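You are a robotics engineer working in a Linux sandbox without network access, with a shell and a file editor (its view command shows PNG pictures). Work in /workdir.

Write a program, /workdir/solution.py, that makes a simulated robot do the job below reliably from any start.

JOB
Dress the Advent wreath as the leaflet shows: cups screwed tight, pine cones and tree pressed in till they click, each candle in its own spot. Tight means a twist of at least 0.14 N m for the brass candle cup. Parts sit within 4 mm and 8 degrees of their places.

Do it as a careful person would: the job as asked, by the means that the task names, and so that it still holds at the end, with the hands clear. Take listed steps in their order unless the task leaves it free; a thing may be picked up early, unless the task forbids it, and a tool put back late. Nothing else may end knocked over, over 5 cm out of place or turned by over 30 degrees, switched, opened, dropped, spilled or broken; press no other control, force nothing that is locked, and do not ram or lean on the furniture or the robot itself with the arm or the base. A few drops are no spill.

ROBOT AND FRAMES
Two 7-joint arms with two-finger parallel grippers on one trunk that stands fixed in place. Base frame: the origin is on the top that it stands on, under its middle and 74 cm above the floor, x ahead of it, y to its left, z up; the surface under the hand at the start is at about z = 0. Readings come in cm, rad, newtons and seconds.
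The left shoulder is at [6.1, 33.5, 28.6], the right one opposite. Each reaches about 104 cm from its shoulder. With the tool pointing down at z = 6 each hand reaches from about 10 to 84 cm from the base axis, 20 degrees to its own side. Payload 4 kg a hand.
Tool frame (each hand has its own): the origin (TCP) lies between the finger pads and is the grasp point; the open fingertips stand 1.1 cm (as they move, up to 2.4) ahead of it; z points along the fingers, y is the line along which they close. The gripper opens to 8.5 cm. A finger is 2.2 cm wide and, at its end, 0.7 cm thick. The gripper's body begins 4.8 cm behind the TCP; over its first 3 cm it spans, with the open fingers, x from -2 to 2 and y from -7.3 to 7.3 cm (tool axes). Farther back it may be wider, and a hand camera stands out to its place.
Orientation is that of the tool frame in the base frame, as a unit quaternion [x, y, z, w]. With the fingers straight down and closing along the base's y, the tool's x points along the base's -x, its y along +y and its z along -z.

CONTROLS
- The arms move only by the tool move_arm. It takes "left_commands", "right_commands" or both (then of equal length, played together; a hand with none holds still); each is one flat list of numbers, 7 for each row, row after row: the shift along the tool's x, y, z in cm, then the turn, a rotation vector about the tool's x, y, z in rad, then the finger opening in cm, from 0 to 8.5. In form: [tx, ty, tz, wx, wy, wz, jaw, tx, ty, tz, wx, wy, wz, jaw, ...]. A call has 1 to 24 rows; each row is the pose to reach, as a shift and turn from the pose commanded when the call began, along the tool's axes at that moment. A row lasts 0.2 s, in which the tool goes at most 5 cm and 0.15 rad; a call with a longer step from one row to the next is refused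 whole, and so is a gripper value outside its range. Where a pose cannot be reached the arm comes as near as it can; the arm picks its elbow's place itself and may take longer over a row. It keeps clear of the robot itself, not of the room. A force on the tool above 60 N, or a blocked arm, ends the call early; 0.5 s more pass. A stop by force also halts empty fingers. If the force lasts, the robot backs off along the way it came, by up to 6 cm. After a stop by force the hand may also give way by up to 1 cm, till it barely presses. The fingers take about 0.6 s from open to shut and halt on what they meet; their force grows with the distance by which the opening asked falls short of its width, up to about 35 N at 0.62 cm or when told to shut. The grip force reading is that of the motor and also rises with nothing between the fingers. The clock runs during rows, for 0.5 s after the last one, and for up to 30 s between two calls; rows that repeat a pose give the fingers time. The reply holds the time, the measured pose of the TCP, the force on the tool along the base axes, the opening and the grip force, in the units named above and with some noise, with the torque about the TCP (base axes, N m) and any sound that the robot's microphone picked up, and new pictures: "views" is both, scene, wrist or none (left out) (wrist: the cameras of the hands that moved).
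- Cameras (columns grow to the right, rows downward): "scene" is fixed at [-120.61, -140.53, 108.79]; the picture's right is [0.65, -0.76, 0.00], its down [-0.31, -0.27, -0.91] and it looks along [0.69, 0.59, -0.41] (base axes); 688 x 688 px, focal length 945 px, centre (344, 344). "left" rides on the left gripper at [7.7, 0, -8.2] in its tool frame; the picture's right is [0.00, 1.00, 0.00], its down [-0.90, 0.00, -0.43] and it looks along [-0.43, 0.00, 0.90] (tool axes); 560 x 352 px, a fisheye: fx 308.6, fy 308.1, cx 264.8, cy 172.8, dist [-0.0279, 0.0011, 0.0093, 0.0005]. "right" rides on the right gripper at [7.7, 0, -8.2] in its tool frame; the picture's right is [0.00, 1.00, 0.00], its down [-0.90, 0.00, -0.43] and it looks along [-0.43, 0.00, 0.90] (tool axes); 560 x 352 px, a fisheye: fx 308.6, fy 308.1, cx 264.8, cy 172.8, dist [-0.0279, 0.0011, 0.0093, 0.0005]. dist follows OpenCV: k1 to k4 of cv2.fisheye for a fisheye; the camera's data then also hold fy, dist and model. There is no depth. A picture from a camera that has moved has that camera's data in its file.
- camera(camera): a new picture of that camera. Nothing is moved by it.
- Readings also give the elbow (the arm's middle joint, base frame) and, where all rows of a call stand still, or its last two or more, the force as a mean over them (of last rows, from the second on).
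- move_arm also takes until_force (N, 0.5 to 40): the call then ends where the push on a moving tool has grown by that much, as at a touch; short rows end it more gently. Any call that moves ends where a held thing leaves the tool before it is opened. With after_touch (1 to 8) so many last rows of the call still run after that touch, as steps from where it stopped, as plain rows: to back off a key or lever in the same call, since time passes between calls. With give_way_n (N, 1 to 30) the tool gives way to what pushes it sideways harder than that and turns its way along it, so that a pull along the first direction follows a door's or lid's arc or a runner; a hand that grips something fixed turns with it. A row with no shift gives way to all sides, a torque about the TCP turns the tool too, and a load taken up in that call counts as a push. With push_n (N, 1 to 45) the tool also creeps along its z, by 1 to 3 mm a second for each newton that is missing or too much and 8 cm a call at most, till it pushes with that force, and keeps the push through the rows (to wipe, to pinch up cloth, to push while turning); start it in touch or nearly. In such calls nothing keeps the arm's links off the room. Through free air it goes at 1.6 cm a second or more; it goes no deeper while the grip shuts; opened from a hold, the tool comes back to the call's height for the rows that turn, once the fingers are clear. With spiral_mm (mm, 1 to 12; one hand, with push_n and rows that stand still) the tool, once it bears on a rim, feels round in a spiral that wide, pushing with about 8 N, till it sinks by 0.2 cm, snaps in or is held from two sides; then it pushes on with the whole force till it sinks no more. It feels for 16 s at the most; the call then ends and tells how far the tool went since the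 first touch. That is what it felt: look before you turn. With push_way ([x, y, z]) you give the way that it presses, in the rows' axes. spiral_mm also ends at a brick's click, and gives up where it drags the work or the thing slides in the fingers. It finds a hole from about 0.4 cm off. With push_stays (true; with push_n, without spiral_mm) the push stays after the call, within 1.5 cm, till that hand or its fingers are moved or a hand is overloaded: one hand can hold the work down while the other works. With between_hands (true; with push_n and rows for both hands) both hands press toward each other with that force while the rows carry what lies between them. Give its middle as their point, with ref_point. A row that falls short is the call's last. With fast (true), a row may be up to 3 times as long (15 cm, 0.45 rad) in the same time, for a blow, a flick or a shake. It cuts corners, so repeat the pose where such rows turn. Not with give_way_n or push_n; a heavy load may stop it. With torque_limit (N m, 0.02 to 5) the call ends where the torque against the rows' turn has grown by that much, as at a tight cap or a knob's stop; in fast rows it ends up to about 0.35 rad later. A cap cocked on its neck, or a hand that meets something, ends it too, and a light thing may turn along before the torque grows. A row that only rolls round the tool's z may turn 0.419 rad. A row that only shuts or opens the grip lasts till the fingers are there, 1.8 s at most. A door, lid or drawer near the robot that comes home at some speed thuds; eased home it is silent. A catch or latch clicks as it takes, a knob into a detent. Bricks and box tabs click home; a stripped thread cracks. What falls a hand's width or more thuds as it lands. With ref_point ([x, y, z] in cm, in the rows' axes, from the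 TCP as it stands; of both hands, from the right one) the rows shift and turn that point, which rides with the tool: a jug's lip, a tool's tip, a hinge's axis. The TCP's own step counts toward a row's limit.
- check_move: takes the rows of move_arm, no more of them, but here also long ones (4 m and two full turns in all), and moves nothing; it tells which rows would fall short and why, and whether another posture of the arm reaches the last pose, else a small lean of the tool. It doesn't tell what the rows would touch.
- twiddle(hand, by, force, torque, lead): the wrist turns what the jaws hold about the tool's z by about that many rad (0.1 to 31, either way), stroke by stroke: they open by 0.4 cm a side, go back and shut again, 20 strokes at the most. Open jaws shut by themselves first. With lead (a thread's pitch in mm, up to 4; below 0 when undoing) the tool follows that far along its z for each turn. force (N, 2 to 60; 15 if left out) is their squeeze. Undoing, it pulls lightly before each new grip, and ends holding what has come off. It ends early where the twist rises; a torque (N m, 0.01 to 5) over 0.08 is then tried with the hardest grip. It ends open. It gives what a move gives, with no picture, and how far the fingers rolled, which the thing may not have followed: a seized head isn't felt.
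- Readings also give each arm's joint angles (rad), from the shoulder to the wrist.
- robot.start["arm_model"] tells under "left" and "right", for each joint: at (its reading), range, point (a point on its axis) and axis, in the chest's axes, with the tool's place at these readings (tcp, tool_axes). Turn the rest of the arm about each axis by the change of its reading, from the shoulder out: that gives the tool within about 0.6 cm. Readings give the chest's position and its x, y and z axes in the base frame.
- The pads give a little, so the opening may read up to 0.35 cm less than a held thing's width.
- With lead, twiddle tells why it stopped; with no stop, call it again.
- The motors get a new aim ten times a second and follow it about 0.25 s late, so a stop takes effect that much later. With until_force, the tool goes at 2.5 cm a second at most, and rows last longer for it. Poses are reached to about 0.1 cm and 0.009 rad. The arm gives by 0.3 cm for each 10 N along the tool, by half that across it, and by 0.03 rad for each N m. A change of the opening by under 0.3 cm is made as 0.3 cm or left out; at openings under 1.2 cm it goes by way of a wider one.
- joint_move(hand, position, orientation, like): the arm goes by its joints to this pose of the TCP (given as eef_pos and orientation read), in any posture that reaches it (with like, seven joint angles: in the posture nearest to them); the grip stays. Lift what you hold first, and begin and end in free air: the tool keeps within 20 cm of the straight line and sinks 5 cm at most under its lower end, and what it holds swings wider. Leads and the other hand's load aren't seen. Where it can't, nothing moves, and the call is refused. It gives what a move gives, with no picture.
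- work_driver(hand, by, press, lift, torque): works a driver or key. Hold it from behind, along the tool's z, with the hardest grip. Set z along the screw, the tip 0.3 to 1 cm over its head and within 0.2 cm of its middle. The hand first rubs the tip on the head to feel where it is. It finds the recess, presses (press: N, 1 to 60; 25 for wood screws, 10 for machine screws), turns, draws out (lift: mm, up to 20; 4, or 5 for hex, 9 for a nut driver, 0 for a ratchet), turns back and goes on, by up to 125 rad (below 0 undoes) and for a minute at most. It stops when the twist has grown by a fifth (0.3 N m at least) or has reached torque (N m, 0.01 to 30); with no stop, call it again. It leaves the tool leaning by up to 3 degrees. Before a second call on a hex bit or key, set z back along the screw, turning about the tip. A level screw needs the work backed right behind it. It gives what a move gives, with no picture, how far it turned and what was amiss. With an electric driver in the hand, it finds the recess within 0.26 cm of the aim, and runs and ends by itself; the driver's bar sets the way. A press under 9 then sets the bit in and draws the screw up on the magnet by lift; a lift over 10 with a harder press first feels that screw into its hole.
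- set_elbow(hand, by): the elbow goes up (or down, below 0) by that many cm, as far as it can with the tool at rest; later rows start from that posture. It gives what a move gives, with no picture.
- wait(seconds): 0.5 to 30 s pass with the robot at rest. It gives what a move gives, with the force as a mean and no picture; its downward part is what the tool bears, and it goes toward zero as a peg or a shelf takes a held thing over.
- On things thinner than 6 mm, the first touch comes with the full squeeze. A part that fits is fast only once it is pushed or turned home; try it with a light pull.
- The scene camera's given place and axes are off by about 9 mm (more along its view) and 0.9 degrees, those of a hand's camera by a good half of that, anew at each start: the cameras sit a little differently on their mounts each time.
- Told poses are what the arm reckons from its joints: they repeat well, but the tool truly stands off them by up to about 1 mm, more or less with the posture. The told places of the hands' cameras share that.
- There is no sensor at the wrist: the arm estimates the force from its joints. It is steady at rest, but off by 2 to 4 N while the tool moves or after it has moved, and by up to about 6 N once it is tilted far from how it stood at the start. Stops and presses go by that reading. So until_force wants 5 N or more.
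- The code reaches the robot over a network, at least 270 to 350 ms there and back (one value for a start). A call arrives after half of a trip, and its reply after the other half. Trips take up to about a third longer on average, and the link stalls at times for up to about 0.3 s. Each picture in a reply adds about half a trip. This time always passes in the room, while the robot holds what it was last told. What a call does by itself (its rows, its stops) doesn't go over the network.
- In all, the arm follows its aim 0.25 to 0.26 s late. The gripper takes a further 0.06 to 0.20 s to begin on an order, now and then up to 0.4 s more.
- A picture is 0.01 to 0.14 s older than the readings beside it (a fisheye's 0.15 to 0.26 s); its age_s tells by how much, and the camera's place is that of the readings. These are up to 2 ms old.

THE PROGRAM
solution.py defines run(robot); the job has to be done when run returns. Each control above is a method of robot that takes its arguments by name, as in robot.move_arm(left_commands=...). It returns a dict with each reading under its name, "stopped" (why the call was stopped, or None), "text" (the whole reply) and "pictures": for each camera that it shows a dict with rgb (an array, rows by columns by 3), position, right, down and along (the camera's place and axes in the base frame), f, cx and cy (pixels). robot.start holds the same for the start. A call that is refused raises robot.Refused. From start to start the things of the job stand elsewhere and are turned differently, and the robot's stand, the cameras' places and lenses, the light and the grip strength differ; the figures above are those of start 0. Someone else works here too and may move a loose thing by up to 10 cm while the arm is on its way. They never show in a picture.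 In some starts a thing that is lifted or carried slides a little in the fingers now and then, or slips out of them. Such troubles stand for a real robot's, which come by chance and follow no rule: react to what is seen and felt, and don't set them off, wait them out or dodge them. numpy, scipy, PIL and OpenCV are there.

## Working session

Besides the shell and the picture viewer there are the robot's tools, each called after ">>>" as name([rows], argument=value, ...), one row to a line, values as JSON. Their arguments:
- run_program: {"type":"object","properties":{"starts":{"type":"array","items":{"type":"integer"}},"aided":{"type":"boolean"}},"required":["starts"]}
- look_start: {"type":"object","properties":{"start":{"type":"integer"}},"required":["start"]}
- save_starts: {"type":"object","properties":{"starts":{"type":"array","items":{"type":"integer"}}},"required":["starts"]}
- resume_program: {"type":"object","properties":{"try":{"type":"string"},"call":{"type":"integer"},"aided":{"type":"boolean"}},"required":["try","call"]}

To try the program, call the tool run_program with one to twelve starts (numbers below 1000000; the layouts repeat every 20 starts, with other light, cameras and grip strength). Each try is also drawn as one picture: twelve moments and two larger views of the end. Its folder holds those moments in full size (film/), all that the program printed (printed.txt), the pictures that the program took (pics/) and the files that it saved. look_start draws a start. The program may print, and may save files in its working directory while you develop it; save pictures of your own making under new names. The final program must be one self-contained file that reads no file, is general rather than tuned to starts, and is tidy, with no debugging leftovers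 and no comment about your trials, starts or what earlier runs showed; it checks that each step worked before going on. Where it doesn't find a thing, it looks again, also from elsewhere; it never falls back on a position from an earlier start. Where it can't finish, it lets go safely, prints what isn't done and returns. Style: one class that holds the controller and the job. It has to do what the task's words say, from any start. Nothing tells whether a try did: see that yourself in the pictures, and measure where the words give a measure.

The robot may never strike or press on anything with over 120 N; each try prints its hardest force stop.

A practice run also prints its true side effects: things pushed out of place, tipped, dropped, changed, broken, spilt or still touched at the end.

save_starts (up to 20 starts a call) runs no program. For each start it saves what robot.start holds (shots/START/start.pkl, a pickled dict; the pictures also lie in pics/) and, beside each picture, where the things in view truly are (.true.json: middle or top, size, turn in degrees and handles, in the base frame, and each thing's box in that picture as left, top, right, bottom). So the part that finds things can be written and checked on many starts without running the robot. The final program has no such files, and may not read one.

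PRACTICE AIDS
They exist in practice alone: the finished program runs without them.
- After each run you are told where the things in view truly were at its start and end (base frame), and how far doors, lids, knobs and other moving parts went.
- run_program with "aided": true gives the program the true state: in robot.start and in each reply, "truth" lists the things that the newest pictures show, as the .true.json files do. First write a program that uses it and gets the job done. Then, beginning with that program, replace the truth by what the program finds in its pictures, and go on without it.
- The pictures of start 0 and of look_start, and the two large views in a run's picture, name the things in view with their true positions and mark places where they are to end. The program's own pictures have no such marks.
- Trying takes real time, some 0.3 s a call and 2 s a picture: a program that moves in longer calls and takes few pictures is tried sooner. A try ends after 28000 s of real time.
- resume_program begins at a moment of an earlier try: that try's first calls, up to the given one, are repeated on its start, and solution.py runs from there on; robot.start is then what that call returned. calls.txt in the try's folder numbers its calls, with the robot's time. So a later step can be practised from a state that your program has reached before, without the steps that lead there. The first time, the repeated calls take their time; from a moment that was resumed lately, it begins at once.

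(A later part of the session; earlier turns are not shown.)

```bash
cd /workdir && ls && cat mk && cat dev/final.py && wc -l dev/core.py && sed -n 1,330p dev/core.py
```

```text
__pycache__
dev
mk
pics
runs
shots
solution.py
start0
#!/bin/bash
cd /workdir; cat dev/core.py > solution.py
for f in "$@"; do cat dev/$f.py >> solution.py; done
python3 -m py_compile solution.py
import re
s=open('/workdir/dev/core.py').read()
s=s.replace("    def log(self, *words): pass\n\n","")
s='\n'.join(l for l in s.split('\n') if not l.strip().startswith('self.log('))
assert 'self.log' not in s
compile(s,'solution.py','exec'); open('/workdir/solution.py','w').write(s)
print(len(s.split('\n')),'lines; longest',max(map(len,s.split('\n'))), sum(len(l)>120 for l in s.split('\n')),'over 120')
1466 dev/core.py
"""Dress the Advent wreath: cups screwed on, tree and cones clicked in, candles set in their cups.

Lengths are in cm and angles in rad. A pose is x, y, z, yaw, tilt. A part is a turned shape with a foot and an axis.
"""
from collections import Counter
from contextlib import suppress
from functools import lru_cache
from itertools import product
from types import SimpleNamespace

import cv2
import numpy as np
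from scipy import ndimage
from scipy.optimize import least_squares
from scipy.spatial import cKDTree
from scipy.spatial.transform import Rotation

HANDS = ("left", "right")
UP = np.array([0.0, 0.0, 1.0])
TWISTS = np.eye(6)

# The leaflet's steps: the part, and its place in degrees anticlockwise from the bow (None is the middle).
STEPS = [("cup", 45), ("cup", 135), ("cup", 315), ("cup", 225), ("tree", None),
         ("cone", 90), ("cone", 180), ("cone", 0), ("cone", 270),
         ("red", 45), ("pink", 315), ("green", 225), ("cream", 135)]
TIGHT = .25

BOARD_TOP, PLATE_TOP, RING = 1.8, 2.4, 7.2
CANDLES = {"red": 7.5, "pink": 9.0, "green": 10.5, "cream": 12.0}
# Height above the part's foot, and radius there.
OUTLINE = {
    "cup": [(0, .87), (1.25, .87), (1.25, 2.1), (1.42, 2.1), (1.42, 1.48), (3.4, 1.48)],
    "cone": [(0, .3), (1.4, .3), (1.4, .65), (2.0, 1.16), (2.8, 1.43), (3.6, 1.33), (4.4, 1.03), (5.2, .59), (5.6, .3)],
    "tree": [(0, .35), (1.4, .35), (1.4, .8), (3.1, .8), (3.1, 2.42), (5.8, 1.3), (5.8, 1.96), (8.5, .9), (8.5, 1.45),
             (11.0, .2)],
    **{name: [(0, 1.1), (tall - 1.15, 1.1), (tall, .28)] for name, tall in CANDLES.items()},
}
# The parts that stand on a peg, and the height up to which they are bare wood.
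PEGGED = {"cone": 1.2, "tree": 2.8}
FIR = [(2.4, 10.3), (3.6, 10.5), (4.2, 11.1), (4.35, 11.7), (3.9, 12.5), (2.9, 13.1), (0, 13.2)]
# Heights above its foot at which a part can be held, best first, and how far the fingertips go past them at most.
GRIPS = {"cup": ((2.6, 1.35), .9), "cone": ((3.1,), 1.0), "tree": ((8.5, 5.8, 3.1), 1.2),
         **{name: ((tall - 2.6, tall / 2, tall - 4.5, 2.5, tall - 1.6, 1.3, .4), 1.4) for name, tall in CANDLES.items()}}
# Height of a part's foot where it meets the mouth of its seat, where it is surely in, and where it is home.
MOUTH = {"cup": 4.5, "cone": PLATE_TOP, "tree": PLATE_TOP, **dict.fromkeys(CANDLES, 7.0)}
ENTERED = {"cup": 4.3, "cone": 1.8, "tree": 1.8, **dict.fromkeys(CANDLES, 6.4)}
HOME = {"cup": 3.6, "cone": 1.0, "tree": 1.0, **dict.fromkeys(CANDLES, 5.0)}
# How deep a part stands in the board that it comes on.
SOCKET = {"cup": 0, "cone": 1.4, "tree": 1.4, **dict.fromkeys(CANDLES, 1.6)}
# The leans from upright at which a part stays as it is put down on a flat top.
RESTS = {"cup": (0, .77, 1.9), "cone": (), "tree": (1.8,), **dict.fromkeys(CANDLES, (0, np.pi / 2))}

# Tints relative to the table's: least brightness, a dim and a bright sample, and the spread in hue.
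COLOURS = {
    "table": (-.6, (-.1, 0, 0), (.3, .02, -.02), (.022, .018)),
    "board": (-.45, (0, .21, .055), (.45, .17, .015), (.018, .018)),
    "plate": (-.4, (0, .24, .13), (.6, .17, .07), (.02, .028)),
    "fir": (-1.4, (-.6, -.065, .06), (-.25, -.03, .03), (.04, .035)),
    "dark": (-1.6, (-1, .10, -.087), (-.3, .10, -.085), (.025, .03)),
    "tree": (-.25, (0, .125, -.05), (.8, .09, -.10), (.018, .022)),
    "cup": (-1.1, (-.4, .37, .5), (.5, .18, .2), (.06, .12)),
    "cone": (-1.5, (-1.3, .26, .04), (-.25, .32, .12), (.032, .035)),
    "red": (-1.1, (-.3, .82, -.045), (0, .75, -.06), (.11, .03)),
    "pink": (-.7, (0, .5, -.06), (.45, .37, -.085), (.04, .025)),
    "green": (-.7, (-.1, .005, .102), (.35, -.005, .06), (.022, .022)),
    "cream": (-.5, (0, .163, .03), (.65, .105, -.05), (.017, .02)),
}
MISTAKEN_FOR = {"tree": "cream", "cream": "tree", "red": "pink"}
# Poses in which the left hand waits, and from which it sees its half of the table; the right hand's are mirrored.
PARK = (25, 46, 33, .6, 0)
SURVEY = [(29, 33, 30, 0, -.35), (31, 43, 30, 1.3, -.15), (43, 41, 30, .2, -.4), (43, 15, 30, -.3, -.35),
          (27, 17, 30, -.5, -.1), (26, 24, 30, -1.6, -.25)]
GRID = np.moveaxis(np.mgrid[0:78, -68:76, 0:1][..., 0], 0, -1).astype(float)


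def wrap(angle):
    return (angle + np.pi) % (2 * np.pi) - np.pi


def heading(angle):
    return np.array([np.cos(angle), np.sin(angle), 0.0])


def leaning(yaw, lean):
    return np.cos(lean) * UP + np.sin(lean) * heading(yaw)


def above(pose, height):
    return pose + (0, 0, height, 0, 0)


def tool_axes(yaw, tilt):
    """The camera side faces yaw, the fingers close level, and the wrist leans to the camera side by tilt."""
    return np.stack([leaning(yaw, tilt + np.pi / 2), -heading(yaw + np.pi / 2), -leaning(yaw, tilt)], axis=1)


def frame_of(pose):
    return pose[:3], tool_axes(*pose[3:])


def across(axis):
    return np.linalg.svd(np.reshape(axis, (1, 3)))[2][1:]


def circle(axis, count):
    turn = np.linspace(0, 2 * np.pi, count, endpoint=False)
    return np.c_[np.cos(turn), np.sin(turn)] @ across(axis)


def surface(outline, foot, axis=UP, step=.7):
    """Points on a turned shape."""
    return np.vstack([foot + h * axis + r * circle(axis, 4 + int(2 * np.pi * r / step))
                      for a, b in zip(outline, outline[1:])
                      for h, r in np.linspace(a, b, 2 + int(np.hypot(*np.subtract(a, b)) / step))])


def new_part(kind, foot, axis=UP, sunk=0):
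    return SimpleNamespace(kind=kind, foot=foot, axis=axis, sunk=sunk, step=None, score=0, examined=False)


def name_of(kind):
    return kind + " candle" if kind in CANDLES else kind


def middle_of(part):
    return part.foot + OUTLINE[part.kind][-1][0] / 2 * part.axis


def lean_of(part):
    return np.arccos(np.clip(part.axis[2], -1, 1))


def rings(part):
    """Circles round the part, from where it comes out of its hole to its top."""
    outline = OUTLINE[part.kind]
    dense = np.vstack([np.linspace(a, b, 2 + int((b[0] - a[0]) / 1.2)) for a, b in zip(outline, outline[1:])])
    dense = dense[dense[:, 0] > part.sunk - .01]
    return part.foot + dense[:, :1, None] * part.axis + dense[:, 1:, None] * circle(part.axis, 36)


def resting_foot(kind, axis, spot):
    """Where a part's foot is when it rests with its middle over a spot."""
    part = new_part(kind, np.zeros(3), axis)
    return spot - np.r_[middle_of(part)[:2], rings(part)[..., 2].min()]


def fingertip(gap):
    return np.sqrt(32.7 - (gap / 2 - .5) ** 2) - 3.2


def hand_boxes(gap):
    """The fingers, the gripper, the wrist and the camera as boxes in the tool frame, mirrored to y > 0."""
    y, tip = gap / 2, fingertip(gap)
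    return np.array([[(-1.1, y, tip - 3.8), (1.1, y + .75, tip)],
                     [(-.8, y, tip - 3.8), (.8, y + 1.4, tip - .6)],
                     [(-1.95, y, tip - 5.3), (1.95, y + 1.4, tip - 3.8)],
                     [(-1.4, y, tip - 5.7), (1.4, y + 3.15, tip - 4.4)],
                     [(-2, 1.5, -4.8), (2, min(y + 4.0, 7.3), tip - 5.5)],
                     [(-2, 0, -7.8), (2, min(y + 4.5, 7.3), -4.6)],
                     [(-3.8, 0, -14), (3.8, 4.5, -7.8)],
                     [(-4.7, 0, -35), (4.7, 4.7, -14)],
                     [(3.8, 0, -13), (10.5, 2.6, -7.2)],
                     [(0, 0, -18), (8, 4.6, -14)]])


def box_distance(points, boxes):
    points = np.c_[points[:, 0], np.abs(points[:, 1]), points[:, 2]][:, None]
    out = np.maximum(boxes[:, 0] - points, points - boxes[:, 1])
    return (np.linalg.norm(np.maximum(out, 0), axis=2) + np.minimum(out.max(axis=2), 0)).min(initial=9.0)


@lru_cache(maxsize=None)
def leaning_shape(kind, lean):
    return surface(OUTLINE[kind], np.zeros(3), leaning(0, lean), .25)


@lru_cache(maxsize=None)
def pinch(kind, lean, height, past, yaw, tilt):
    """The TCP, the width and the risk of a pinch on a part that leans toward x, or None if it would not hold."""
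    axes, aim = tool_axes(yaw, tilt), height * leaning(0, lean)
    points = (leaning_shape(kind, lean) - aim) @ axes
    inset = np.minimum(1.1 - np.abs(points[:, 0]), past - points[:, 2])
    within, y = inset > .25, points[:, 1]
    if within.sum() < 10 or np.ptp(y[inset > -.2]) > min(np.ptp(y[within]) + .2, 6.2):
        return None
    low, high = y[within].min(), y[within].max()
    one, other = within & (y < low + .04), within & (y > high - .04)
    tcp, width = np.array([0, (low + high) / 2, past - fingertip(high - low)]), high - low
    slant = cKDTree(points[one, ::2]).query(points[other, ::2])[0].min() / width
    if slant > .45 or box_distance(points - tcp, hand_boxes(width + .3)) < 0:
        return None
    shallow = max(0, .85 - min(inset[one].max(), inset[other].max()))
    return aim + axes @ tcp, width, 4 * slant + 5 * shallow + .6 * max(0, width - 3)


def tilt_cost(tilt):
    return .2 * (abs(tilt) > .01) + abs(tilt) + .5 * tilt ** 2


def seen_from(place, points):
    """How far points lie ahead of and beside a place given as x, y, angle."""
    out = points[..., :2] - place[:2]
    return out @ heading(place[2])[:2], out @ heading(place[2] + np.pi / 2)[:2]


def tint(rgb):
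    """Brightness, red against green, and green against blue."""
    logs = np.log(rgb + np.float32(10))
    return np.stack([logs.mean(axis=-1), logs[..., 0] - logs[..., 1], logs[..., 1] - logs[..., 2]], axis=-1)


def table_tint(views):
    """The commonest of the greenest tints, which gives a camera's exposure and colour cast."""
    tints = np.vstack([tint(cv2.blur(view.rgb, (4, 4))[::4, ::4]).reshape(-1, 3) for view in views])
    tints = tints[tints[:, 0] > np.median(tints[:, 0]) - .6]
    table = np.median(tints[tints[:, 1] <= np.percentile(tints[:, 1], 20)], axis=0)
    for radius in (.08, .06, .04, .03):
        table = np.median(tints[np.linalg.norm((tints - table)[:, 1:], axis=1) < radius], axis=0)
    return table.astype(np.float32)


def sample(picture, pixels, border=0):
    flat = pixels.reshape(-1, 2).astype(np.float32)
    rows = np.resize(flat, (len(flat) // 1000 + 1, 1000, 2))
    values = cv2.remap(picture, rows, None, cv2.INTER_LINEAR, borderValue=border)
    return values.reshape(-1, *picture.shape[2:])[:len(flat)].reshape(*pixels.shape[:-1], *picture.shape[2:])


def paint(mask, loops):
    """Fill what lies between each loop of pixels and the next."""
    for a, b in zip(loops, loops[1:]):
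        cv2.fillConvexPoly(mask, cv2.convexHull(np.round(np.vstack([a, b]) * 8).astype(np.int32)), 1, shift=3)
    return mask


def best_match(layers, stencils, degrees, allowed=True):
    """The x, y and angle at which stencils best cover their layers of the grid, and how well they do."""
    offsets, angles = np.moveaxis(np.mgrid[-26:27, -26:27], 0, -1), np.radians(degrees)
    scores = allowed * np.array([np.mean([
        cv2.filter2D(np.float32(layer), -1, np.float32(stencil / stencil.sum()), borderType=cv2.BORDER_CONSTANT)
        for layer, stencil in zip(layers, stencils(*seen_from(np.r_[0, 0, angle], offsets)))], axis=0)
        for angle in angles])
    k, i, j = np.unravel_index(scores.argmax(), scores.shape)
    turn, shift = wrap(angles - angles[k]), GRID[..., :2] - GRID[i, j, :2]
    weight = np.exp((scores - scores.max()) / .015) * (np.abs(turn) < .4)[:, None, None] * (np.abs(shift).max(axis=2) < 4)
    weight /= weight.sum()
    return np.r_[np.einsum("kij,ijx->x", weight, GRID[..., :2]), angles[k] + weight.sum(axis=(1, 2)) @ turn], scores.max()


class WreathJob:
    """The controller and the job. A step that does not work raises RuntimeError."""

    def __init__(self, robot):
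        self.robot = robot
        self.now = robot.start
        self.heard = ""
        self.chance = np.random.default_rng(0)
        self.jaw = {hand: 8.5 for hand in HANDS}
        self.aim = {hand: self.measured(hand) for hand in HANDS}
        self.held = {hand: None for hand in HANDS}
        self.mount = {hand: np.zeros(6) for hand in HANDS}
        self.table = {}
        self.calibrated = set()
        self.wreath = self.leaflet = self.bounds = None
        self.boards, self.sockets, self.parts = [], [], []
        self.tried_poses, self.tried_ways = np.zeros((0, 5)), Counter()
        self.arm = {}
        for hand in HANDS:
            model = robot.start["arm_model"][hand]
            joints = np.array(model["point"] + [model["tcp"]]) + robot.start["chest position"]
            links = np.linalg.norm(np.diff(joints[[1, 3, 5, 7]], axis=0), axis=1)
            self.arm[hand] = SimpleNamespace(shoulder=np.r_[joints[0, :2], joints[1, 2]], links=links,
                                             side=np.sign(joints[0, 1]))
        self.fixtures = np.vstack([
            surface([(0, 5), (4.5, 5), (4.5, 3.8), (10, 3.8)], np.zeros(3), UP, 1.5),
            np.mgrid[-2:9.1:1, -2.5:2.6:1, 10:12.1:2].reshape(3, -1).T,
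            surface([(0, 2), (45, 2)], np.array([.5, 0, 12]), leaning(np.pi, .26), 2.0),
            *(surface([(0, 5), (34, 6)], arm.shoulder * (1, 1, 0), UP, 2.5) for arm in self.arm.values())])
        self.surroundings = np.zeros((0, 3))

    def log(self, *words): pass

    # ---------------------------------------------------------------- arms

    def measured(self, hand):
        return np.array(self.now[hand + "_eef_pos"]), Rotation.from_quat(self.now[hand + "_orientation"]).as_matrix()

    def gap(self, hand):
        return self.now[hand + "_finger_gap"]

    def load(self, hand):
        return -self.now[hand + "_wrist_force"][2]

    def bearing(self, hand, point):
        out = point[:2] - self.arm[hand].shoulder[:2]
        return np.arctan2(out[1], out[0])

    def wound(self, hand, pose, near):
        """The pose with its yaw within half a turn of this much from the arm's bearing."""
        middle = self.bearing(hand, pose) + near
        return np.r_[pose[:3], middle + wrap(pose[3] - middle), pose[4]]

    def pose(self, hand):
        """The commanded pose, with its yaw wound as the wrist is."""
        place, axes = self.aim[hand]
        pose = np.r_[place, np.arctan2(axes[0, 1], -axes[1, 1]), np.arctan2(-axes[2, 0], -axes[2, 2])]
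        return self.wound(hand, pose, -.5 * self.arm[hand].side * self.now[hand + "_joint angles"][6])

    def posture(self, hand, pose):
        """Joint angles with the elbow straight up."""
        arm, axes = self.arm[hand], tool_axes(*pose[3:])
        upper, fore, wrist = arm.links
        out = pose[:3] - wrist * axes[:, 2] - arm.shoulder
        bearing = np.arctan2(out[1], out[0])
        elbow = np.arccos(np.clip((out @ out - upper ** 2 - fore ** 2) / (2 * upper * fore), -1, 1))
        pitch = np.arctan2(np.hypot(*out[:2]), out[2]) - np.arctan2(fore * np.sin(elbow), upper + fore * np.cos(elbow))
        rest = tool_axes(bearing, pitch + elbow - np.pi).T @ axes
        roll, bend = np.arctan2(-rest[1, 2], -rest[0, 2]), np.arccos(np.clip(rest[2, 2], -1, 1))
        spin = np.arctan2(-rest[2, 1], rest[2, 0])
        return np.array([-arm.side * bearing, pitch, 0, elbow, arm.side * roll, bend, arm.side * spin])

    def frame_at(self, hand, q):
        """The TCP and the tool's axes in such a posture."""
        arm = self.arm[hand]
        bearing, roll, spin = arm.side * q[[0, 4, 6]] * (-1, 1, 1)
        axes = tool_axes(bearing, q[1] + q[3] - np.pi) @ Rotation.from_euler("ZYZ", (roll, -q[5], spin)).as_matrix()
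        return arm.shoulder + arm.links @ [leaning(bearing, q[1]), leaning(bearing, q[1] + q[3]), axes[:, 2]], axes

    def reaches(self, hand, pose):
        """Whether a pose is within the joints' ranges, clear of the other, parked hand, and keeps the elbow in."""
```

```bash
cd /workdir && sed -n 330,720p dev/core.py
```

```text
        """Whether a pose is within the joints' ranges, clear of the other, parked hand, and keeps the elbow in."""
        arm = self.arm[hand]
        tips_wrist_camera = pose[:3] + [(0, 0, 0), (0, 0, -25), (10.5, 0, -10)] @ tool_axes(*pose[3:]).T
        if (arm.side * tips_wrist_camera[:, 1] < (-23, -23, -31)).any():
            return False
        q = self.posture(hand, pose)
        elbow_out = -arm.links[0] * np.sin(q[1]) * np.sin(q[0])
        return abs(q[0]) < 2.4 and .3 < q[3] < 2.43 and abs(q[4]) < 2.2 and .2 < q[5] < 1.95 and abs(q[6]) < 2.95 and elbow_out < 14

    def call(self, control, hand, /, **arguments):
        """Run a control that moves a hand, and keep track of the commanded pose and of sounds."""
        aim, self.aim[hand] = self.aim[hand], self.measured(hand)
        self.now = getattr(self.robot, control)(**arguments)
        self.heard += str(self.now.get("heard") or "")
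        followed = (control == "move_arm" and not self.now["stopped"] and "push_n" not in arguments
                    and np.linalg.norm(self.measured(hand)[0] - aim[0]) < .5)
        self.aim[hand] = aim if followed else self.measured(hand)
        return self.now["stopped"]

    def play(self, hand, frames, **options):
        """One move_arm call through these frames, each a place and axes."""
        place, axes = self.aim[hand]
        rows = [[*(axes.T @ (p - place)), *Rotation.from_matrix(axes.T @ a).as_rotvec(), self.jaw[hand]]
                for p, a in frames]
        self.aim[hand] = frames[-1]
        return self.call("move_arm", hand, **{hand + "_commands": np.ravel(rows).tolist()}, **options)

    def between(self, hand, poses, step):
        """Poses one row apart along the corners given."""
        rows, a = [], poses[0]
        for b in poses[1:]:
            b = self.wound(hand, b, np.clip(a[3] - self.bearing(hand, a), -.06, .06))
            count = max(np.linalg.norm(b[:3] - a[:3]) / step, np.hypot(*(b[3:] - a[3:])) / .12)
            if count > 1e-3:
                rows += list(np.linspace(a, b, int(np.ceil(count)) + 1)[1:])
            a = b
        return rows or [a]

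    def move(self, hand, *poses, step=4.0, **options):
        """Go through the poses on straight lines; tells why it stopped, if it did."""
        frames = [frame_of(row) for row in self.between(hand, [self.pose(hand), *poses], step)]
        while frames:
            place, axes = self.aim[hand]
            turn = Rotation.from_matrix(axes.T @ frames[0][1]).as_rotvec()
            count = int(max(np.linalg.norm(frames[0][0] - place) / 4.5, np.linalg.norm(turn) / .14)) + 1
            frames[:0] = [(place + (frames[0][0] - place) * share, axes @ Rotation.from_rotvec(turn * share).as_matrix())
                          for share in np.arange(1, count) / count]
            stopped = self.play(hand, frames[:24], **options)
            if stopped or not self.arrived(hand, frames[:24][-1][0], 3.0):
                return stopped
            frames = frames[24:]
        return None

    def arrived(self, hand, pose, within=.6):
        return np.linalg.norm(self.measured(hand)[0] - pose[:3]) < within

    def shift(self, hand, by, **options):
        return self.move(hand, self.pose(hand) + np.r_[by, 0, 0], **options)

    def rise_to(self, hand, height):
        if self.pose(hand)[2] < height - .5:
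            self.shift(hand, (height - self.pose(hand)[2]) * UP)

    def stay(self, hand, rows=1, jaw=None, **options):
        if jaw is not None:
            self.jaw[hand] = float(np.clip(jaw, 0, 8.5))
        return self.play(hand, [self.aim[hand]] * rows, **options)

    def settle(self, hand, pose):
        """Take out what the arm misses a place by."""
        for _ in range(3):
            miss = pose[:3] - self.measured(hand)[0]
            if np.linalg.norm(miss[:2]) < .035:
                break
            self.shift(hand, miss)

    def press(self, hand, force, rows, **options):
        return self.stay(hand, rows, push_n=force, push_way=(self.aim[hand][1].T @ -UP).tolist(), **options)

    def swing(self, hand, q):
        """Go by the joints to a posture in free air, if there is a way; tells why it stopped, if it did."""
        place, axes = self.frame_at(hand, q)
        self.log("swing", hand, place)
        with suppress(self.robot.Refused):
            return self.call("joint_move", hand, hand=hand, position=place.tolist(), like=q.tolist(),
                             orientation=Rotation.from_matrix(axes).as_quat().tolist())
        self.log("WRONG refused", hand, q)
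        return None

    def arc(self, hand, start, end, step):
        """Postures about so far apart on the way from the hand's pose, or one straight above it, to another."""
        start, end, spin = self.posture(hand, start), self.posture(hand, end), self.now[hand + "_joint angles"][6]
        start[6] = spin + wrap(start[6] - spin)
        return np.linspace(start, end, 2 + int(np.abs((end - start) * (1, 1, 1, 1, .7, .7, .3)).max() / step))

    def cross(self, hand, pose):
        """Go through free air in short swings, which keep the elbow up; tells why it stopped, if it did."""
        for q in self.arc(hand, self.pose(hand), pose, .45)[1:]:
            stopped = self.swing(hand, q)
            self.check_grip(hand)
            if stopped:
                return stopped
        return None

    # ---------------------------------------------------------------- room for the hand

    def spot(self, angle, z, wreath=None):
        x, y, bow = self.wreath if wreath is None else wreath
        return np.array([x, y, z]) + (0 if angle is None else RING * heading(bow + np.radians(angle)))

    def posts(self):
        return np.vstack([surface([(2.4, 1.1), (3.6, 1.1), (4.5, .3)], self.spot(angle, 0))
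                          for kind, angle in STEPS if kind == "cup"])

    def bow(self):
        box = np.mgrid[12:15.1:1, -3.5:3.6:1, 2.4:5.5:1].reshape(3, -1).T
        return self.spot(None, 0) + Rotation.from_rotvec(self.wreath[2] * UP).apply(box)

    def obstacles(self, but=None):
        """Points on all that stands in the way."""
        points = [self.fixtures, self.surroundings]
        if self.wreath is not None:
            points += [surface(FIR, self.spot(None, 0), UP, .9), self.bow(), self.posts()]
        points += [surface(OUTLINE[part.kind], part.foot, part.axis) for part in self.parts
                   if all(part is not other for other in (but, *self.held.values()))]
        return np.vstack(points)

    def floor(self, points):
        """Height of the table, board or plate under each point."""
        height = np.zeros(points.shape[:-1])
        for board in self.boards:
            ahead, aside = seen_from(board, points)
            height[(np.abs(ahead) < 14.1) & (np.abs(aside) < 13.6)] = BOARD_TOP
        if self.wreath is not None:
            height[np.hypot(*seen_from(self.wreath, points)) < 13] = PLATE_TOP
        return height

    def room(self, frame, gap, obstacles, part=None):
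        """Least distance of the hand, and of a part that it carries, from the obstacles; below 0 if on the floor."""
        (place, axes), boxes = frame, hand_boxes(gap)
        local = (obstacles - place) @ axes
        local = local[np.abs(local[:, :2]).max(axis=1) < 14]
        room = box_distance(local, boxes)
        corners = [(box[i, 0], side * box[1, 1], box[1, 2]) for box in boxes for i in (0, 1) for side in (-1, 1)]
        low = place + corners @ axes.T
        if part is not None:
            foot, axis = part.in_hand
            tall, wide = np.max(OUTLINE[part.kind], axis=0)
            along = (local - foot) @ axis
            off = np.linalg.norm(local - foot - along[:, None] * axis, axis=1) - wide
            room = min(room, np.maximum(off, np.maximum(-along, along - tall)).min(initial=9.0))
            ends = place + np.array([foot, foot + tall * axis]) @ axes.T
            low = np.vstack([low, ends - wide * np.hypot(*(axes @ axis)[:2]) * UP])
        height = (low[:, 2] - self.floor(low)).min()
        return room if height > .1 else min(room, height - .1)

    def ease(self, hand, pose, gap, obstacles, rise):
        """How well a pose, and the way straight down to it, suit the hand; None if they do not."""
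        way = [above(pose, height) for height in (0, rise / 3, rise)]
        if not all(self.reaches(hand, row) for row in way):
            return None
        room = 4.0
        for row in way:
            room = min(room, self.room(frame_of(row), gap, obstacles))
            if room < .1:
                return None
        spin = abs(self.posture(hand, pose)[6])
        return min(room, 1.2) + .1 * room - .12 * spin - 3 * max(spin - 2.5, 0)

    def raised(self, hand, pose, height):
        """The pose at a height, and if that is out of reach, also as near to it as the arm gets."""
        poses = [above(pose, rise) for rise in np.r_[height - pose[2]:0:-1, 0]]
        within = next((row for row in poses if self.reaches(hand, row)), poses[0])
        return poses[:1] if within is poses[0] else [within, poses[0]]

    def travel(self, hand, pose):
        """Up, across and down, as low as is safe."""
        start, obstacles = self.pose(hand), self.obstacles()
        gap = self.gap(hand) if self.held[hand] else max(self.jaw[hand], self.gap(hand))
        best = None
        for corners in (pair for height in max(start[2], pose[2]) + np.arange(0, 26, 2.0)
                        for pair in product(self.raised(hand, start, height), self.raised(hand, pose, height))):
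            room = min(self.room(self.frame_at(hand, q), gap, obstacles, self.held[hand]) for q in self.arc(hand, *corners, .04))
            score = min(room, 1.8) - 2 * (not self.reaches(hand, corners[1])) - (not self.reaches(hand, corners[0]))
            if best is None or score > best[0] + .05:
                best = score, corners
            if score >= 1.8:
                break
        self.log("travel", hand, pose, "height", best[1][0][2], "score", best[0])
        top, over = best[1]
        stopped = self.move(hand, top) or self.cross(hand, over) or self.move(hand, over, pose, step=3.0)
        self.check_grip(hand)
        if stopped or not self.arrived(hand, pose):
            raise RuntimeError(f"the {hand} hand did not get to its place")

    def mirrored(self, hand, pose):
        return np.multiply(pose, (1, self.arm[hand].side, 1, self.arm[hand].side, 1))

    def straighten(self, hand):
        """Bring an elbow that has strayed back up, high in free air."""
        if np.abs(self.posture(hand, self.pose(hand)) - self.now[hand + "_joint angles"]).max() > .45:
            self.rise_to(hand, 28)
            place = self.pose(hand)[:3]
            pose = np.r_[place, self.bearing(hand, place), 0]
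            self.log("straighten", np.array(self.now[hand + "_joint angles"]))
            self.swing(hand, self.posture(hand, pose if self.reaches(hand, pose) else self.mirrored(hand, SURVEY[0])))

    def park(self, hand):
        if not self.arrived(hand, self.mirrored(hand, PARK), 1.0):
            self.straighten(hand)
            self.travel(hand, self.mirrored(hand, PARK))

    def use(self, hand):
        """Get the other hand out of the way and this one ready."""
        self.park(HANDS[hand == "left"])
        self.straighten(hand)

    # ---------------------------------------------------------------- cameras

    def look(self, hand):
        picture = self.robot.camera(camera=hand)["pictures"][hand]
        u, _, v = np.linalg.svd(np.stack([picture[name] for name in ("right", "down", "along")], axis=1))
        if self.held[hand]:
            self.follow_held(hand)
        return SimpleNamespace(hand=hand, rgb=cv2.GaussianBlur(picture["rgb"], (0, 0), .7), axes=u @ v,
                               place=np.array(picture["position"]), focal=np.array([picture["f"], picture["fy"]]),
                               centre=np.array([picture["cx"], picture["cy"]]), dist=np.array(picture["dist"]),
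                               tool=self.measured(hand), gap=self.gap(hand), shares=None)

    def eye(self, view):
        """The camera's true place and axes."""
        mount = self.mount[view.hand]
        return view.place + view.axes @ mount[:3], view.axes @ cv2.Rodrigues(mount[3:])[0]

    def project(self, view, points):
        place, axes = self.eye(view)
        local = (points - place) @ axes
        off = np.hypot(local[..., 0], local[..., 1]) + 1e-9
        angle = np.arctan2(off, local[..., 2])
        bent = angle * np.polyval([*view.dist[::-1], 1], np.minimum(angle, 1.3) ** 2)
        return view.centre + view.focal * local[..., :2] * (bent / off)[..., None]

    def at_height(self, view, pixels, z):
        """Where the rays of these pixels meet a level plane."""
        place, axes = self.eye(view)
        flat = (pixels - view.centre) / view.focal
        bent = angle = np.linalg.norm(flat, axis=-1, keepdims=True) + 1e-9
        for _ in range(5):
            angle = bent / np.polyval([*view.dist[::-1], 1], angle ** 2)
        rays = np.concatenate([flat / bent * np.sin(angle), np.cos(angle)], axis=-1) @ axes.T
        return place + rays * (z - place[2]) / np.minimum(rays[..., 2:], -1e-3)

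    def looking_at(self, point, yaw, distance, slant):
        """The pose whose camera looks at a point from that far, slanted from straight above."""
        tilt = slant - .445
        return np.r_[point + distance * leaning(yaw, slant) - tool_axes(yaw, tilt) @ (7.7, 0, -8.2), yaw, tilt]

    def hidden(self, view, part=None):
        """Mask of the pixels that the fingers cover, the parts in front of this one, and the bow if it looks alike."""
        mask, eye = np.zeros(view.rgb.shape[:2], np.uint8), self.eye(view)[0]
        place, axes = view.tool
        for (low, high), side in product(hand_boxes(view.gap + .2)[:6], (-1, 1)):
            points = np.array(list(product(*np.linspace(low, high, 4).T))) * (1, side, 1)
            paint(mask, [self.project(view, place + points @ axes.T)] * 2)
        for other in self.parts if part else ():
            nearer = np.linalg.norm(middle_of(other) - eye) < np.linalg.norm(middle_of(part) - eye)
            if nearer and np.linalg.norm(middle_of(other) - middle_of(part)) > 1.5:
                paint(mask, self.project(view, rings(other)))
        if part and part.kind in ("red", "pink"):
            paint(mask, [self.project(view, self.bow())] * 2)
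        return mask

    # ---------------------------------------------------------------- colours and outlines

    def shares(self, view, rgb):
        """How likely pixels are to show each of the COLOURS."""
        tints = tint(rgb) - self.table[view.hand]
        light, glare = tints[..., 0], np.clip((rgb.max(axis=-1, keepdims=True) - np.float32(243)) / 200, 0, 1)
        odds = []
        for dimmest, dim, bright, spread in COLOURS.values():
            share = np.clip((light - dim[0]) / (bright[0] - dim[0]), 0, 1)[..., None]
            off = tints[..., 1:] - np.float32(dim[1:]) - share * np.float32(np.subtract(bright, dim)[1:])
            misfit = (off ** 2 / (np.float32(spread) ** 2 + glare ** 2)).sum(axis=-1)
            misfit += ((light - np.clip(light, dimmest, bright[0])) / .1) ** 2
            odds.append((1 + misfit / 6) ** -4 / np.sqrt(np.prod(spread) * (bright[0] - dimmest)))
        return dict(zip(COLOURS, odds / (sum(odds) + .1)))

    def votes(self, views, points, against_table=False):
        """For each colour, the share of the views in which each point has it."""
        total, count = 0, .3
        for view in views:
            if view.shares is None:
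                half = cv2.resize(view.rgb, None, fx=.5, fy=.5, interpolation=cv2.INTER_AREA)
                view.shares = np.float32(np.dstack(list(self.shares(view, half).values())))
            pixels = self.project(view, points)
            seen = (sample(self.hidden(view), pixels, 1) == 0) & (np.linalg.norm(points - view.place, axis=-1) < 75)
            if against_table:
                seen &= self.in_the_open(view.place + (points - view.place) / (1 - points[..., 2:] / view.place[2]))
            total, count = total + seen[..., None] * sample(view.shares, pixels / 2 - .25), count + seen
        return dict(zip(COLOURS, np.moveaxis(total / count[..., None], -1, 0)))

    def contour(self, view, part):
        """Pixels along the outline that a part should have, their outward normals, and its points there."""
        points = rings(part)
        pixels = self.project(view, points)
        corner = pixels.min(axis=(0, 1)) - 2
        size = pixels.max(axis=(0, 1)) + 2 - corner
        zoom = 300 / size.max()
        mask = paint(np.zeros(np.ceil(zoom * size[::-1]).astype(int), np.uint8), zoom * (pixels - corner))
        edge = max(cv2.findContours(mask, cv2.RETR_EXTERNAL, cv2.CHAIN_APPROX_NONE)[0], key=len)[:, 0]
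        edge = ndimage.gaussian_filter1d(edge.astype(float), 2.5, axis=0, mode="wrap") / zoom + corner
        along = (np.roll(edge, -2, axis=0) - np.roll(edge, 2, axis=0))[::10]
        normals = along[:, ::-1] * (-1, 1) / (np.linalg.norm(along, axis=1, keepdims=True) + 1e-9)
        nearest = cKDTree(pixels.reshape(-1, 2)).query(edge[::10])[1]
        keep = nearest >= (points.shape[1] if part.sunk and part.kind in CANDLES else 0)
        return edge[::10][keep], normals[keep], points.reshape(-1, 3)[nearest[keep]]

    def edges(self, view, part, hidden, within):
        """For points on a part's outline, how far out the picture's edge lies and how sure that is."""
        pixels, normals, points = self.contour(view, part)
        free = (sample(hidden, pixels + 2 * normals, 1) == 0) & (sample(hidden, pixels - 2 * normals, 1) == 0)
        if not free.any():
            return None
        pixels, normals, points = pixels[free], normals[free], points[free]
        scale = view.focal[0] / np.linalg.norm(points.mean(axis=0) - view.place)
        sigma = max(within * scale, .8)
        step = max(.5, sigma / 5)
        reach = int(2.5 * sigma / step) + 8
        offsets = step * np.arange(-reach, reach + 1)
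        lines = pixels[:, None] + offsets[:, None] * normals[:, None]
        rgb = sample(view.rgb, lines).astype(np.float32)
        shares = self.shares(view, rgb)
        like = shares[part.kind] + .6 * shares.get(MISTAKEN_FOR.get(part.kind), 0)
        bare = (points - part.foot) @ part.axis < PEGGED.get(part.kind, -1)
        like[bare] = 1 - shares["table"][bare]
        like = ndimage.uniform_filter1d(like, 5, axis=1)
        change = (rgb[:, 9:-5] - rgb[:, 5:-9]) / (rgb.mean(axis=(1, 2), keepdims=True) + 30)
        contrast = np.sqrt(.25 * change.mean(axis=2) ** 2 + 2 * (np.diff(change, axis=2) ** 2).sum(axis=2))
        edge = contrast * (.05 + like[:, 2:-12]) * (1 - .75 * like[:, 12:-2]) * (sample(hidden, lines[:, 7:-7], 1) == 0)
        odds = (edge / (edge.max(axis=1, keepdims=True) + .02)) ** 3 * np.exp(-.5 * (offsets[7:-7] / sigma) ** 2)
        return SimpleNamespace(view=view, points=points, normals=normals, scale=scale, sure=odds.max(axis=1),
                               off=odds @ offsets[7:-7] / (odds.sum(axis=1) + 1e-9))

    def fit(self, parts, views, freedom, pivot, within):
        """Move parts as one body till their outlines lie on the pictures' edges.

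        Freedom lists the likely twists about the pivot. Gives how well the outlines agree, and the twist made.
        """
        pairs = [(view, part, self.hidden(view, part)) for view in views for part in parts
                 if (np.abs(self.project(view, middle_of(part)) - view.centre) < view.centre + 50).all()]
        freedom, total, sure = np.array(freedom, float), np.zeros(len(freedom)), np.zeros(1)
        for within in np.geomspace(within, .06, 7):
            found = [edge for edge in (self.edges(*pair, within) for pair in pairs) if edge]
            if not found:
                return 0.0, total @ freedom
            slopes = np.hstack([self.slopes(edge, freedom, pivot) for edge in found])
            sure, off = np.hstack([edge.sure for edge in found]), np.hstack([edge.off for edge in found])
            weighted = slopes * np.hstack([.3 * edge.sure / (1 + (.05 * edge.scale) ** 2) for edge in found])
            step = np.linalg.solve(weighted @ slopes.T + np.eye(len(freedom)), 1.3 * weighted @ off - total)
            total += step
            shift, turn = (step @ freedom)[:3], Rotation.from_rotvec((step @ freedom)[3:])
            for part in parts:
                part.foot, part.axis = pivot + shift + turn.apply(part.foot - pivot), turn.apply(part.axis)
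            pivot = pivot + shift
        return sure.sum() / (len(sure) + 10), total @ freedom

    def slopes(self, edge, twists, pivot):
        """How many pixels each twist moves each point of an outline outward."""
        moved = edge.points + .01 * (twists[:, None, :3] + np.cross(twists[:, None, 3:], edge.points - pivot))
        return 100 * ((self.project(edge.view, moved) - self.project(edge.view, edge.points)) * edge.normals).sum(axis=2)

    # ---------------------------------------------------------------- finding the wreath

    def holes(self, view, height):
        """Pixels of the round dark dots with light wood all round them, as big as peg holes at that height."""
        grey = view.rgb[..., 0].astype(np.float32)
        wood = cv2.morphologyEx(grey, cv2.MORPH_CLOSE, cv2.getStructuringElement(cv2.MORPH_ELLIPSE, (33, 33)))
        _, _, boxes, middles = cv2.connectedComponentsWithStats((grey < .55 * wood).astype(np.uint8))
        found = []
        for area, middle in zip(boxes[1:, cv2.CC_STAT_AREA], middles[1:]):
            if not 8 <= area <= 900:
                continue
            point = self.at_height(view, middle, height)
            rim, ring = (self.project(view, point + r * circle(UP, 24)).astype(np.float32) for r in (.4, .72))
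            around = sample(grey, ring)
            if not .45 < area / (cv2.contourArea(rim) + 1e-6) < 1.6 or around.min() < max(.72 * np.median(around), 60):
                continue
            inside = cv2.fillPoly(np.zeros(grey.shape, np.uint8), [np.round(ring).astype(np.int32)], 1) > 0
            dark = np.clip((.8 - grey[inside] / np.median(around)) / .35, 0, 1)
            if dark.sum() > .6 * area:
                found.append(dark @ np.argwhere(inside)[:, ::-1] / dark.sum())
```

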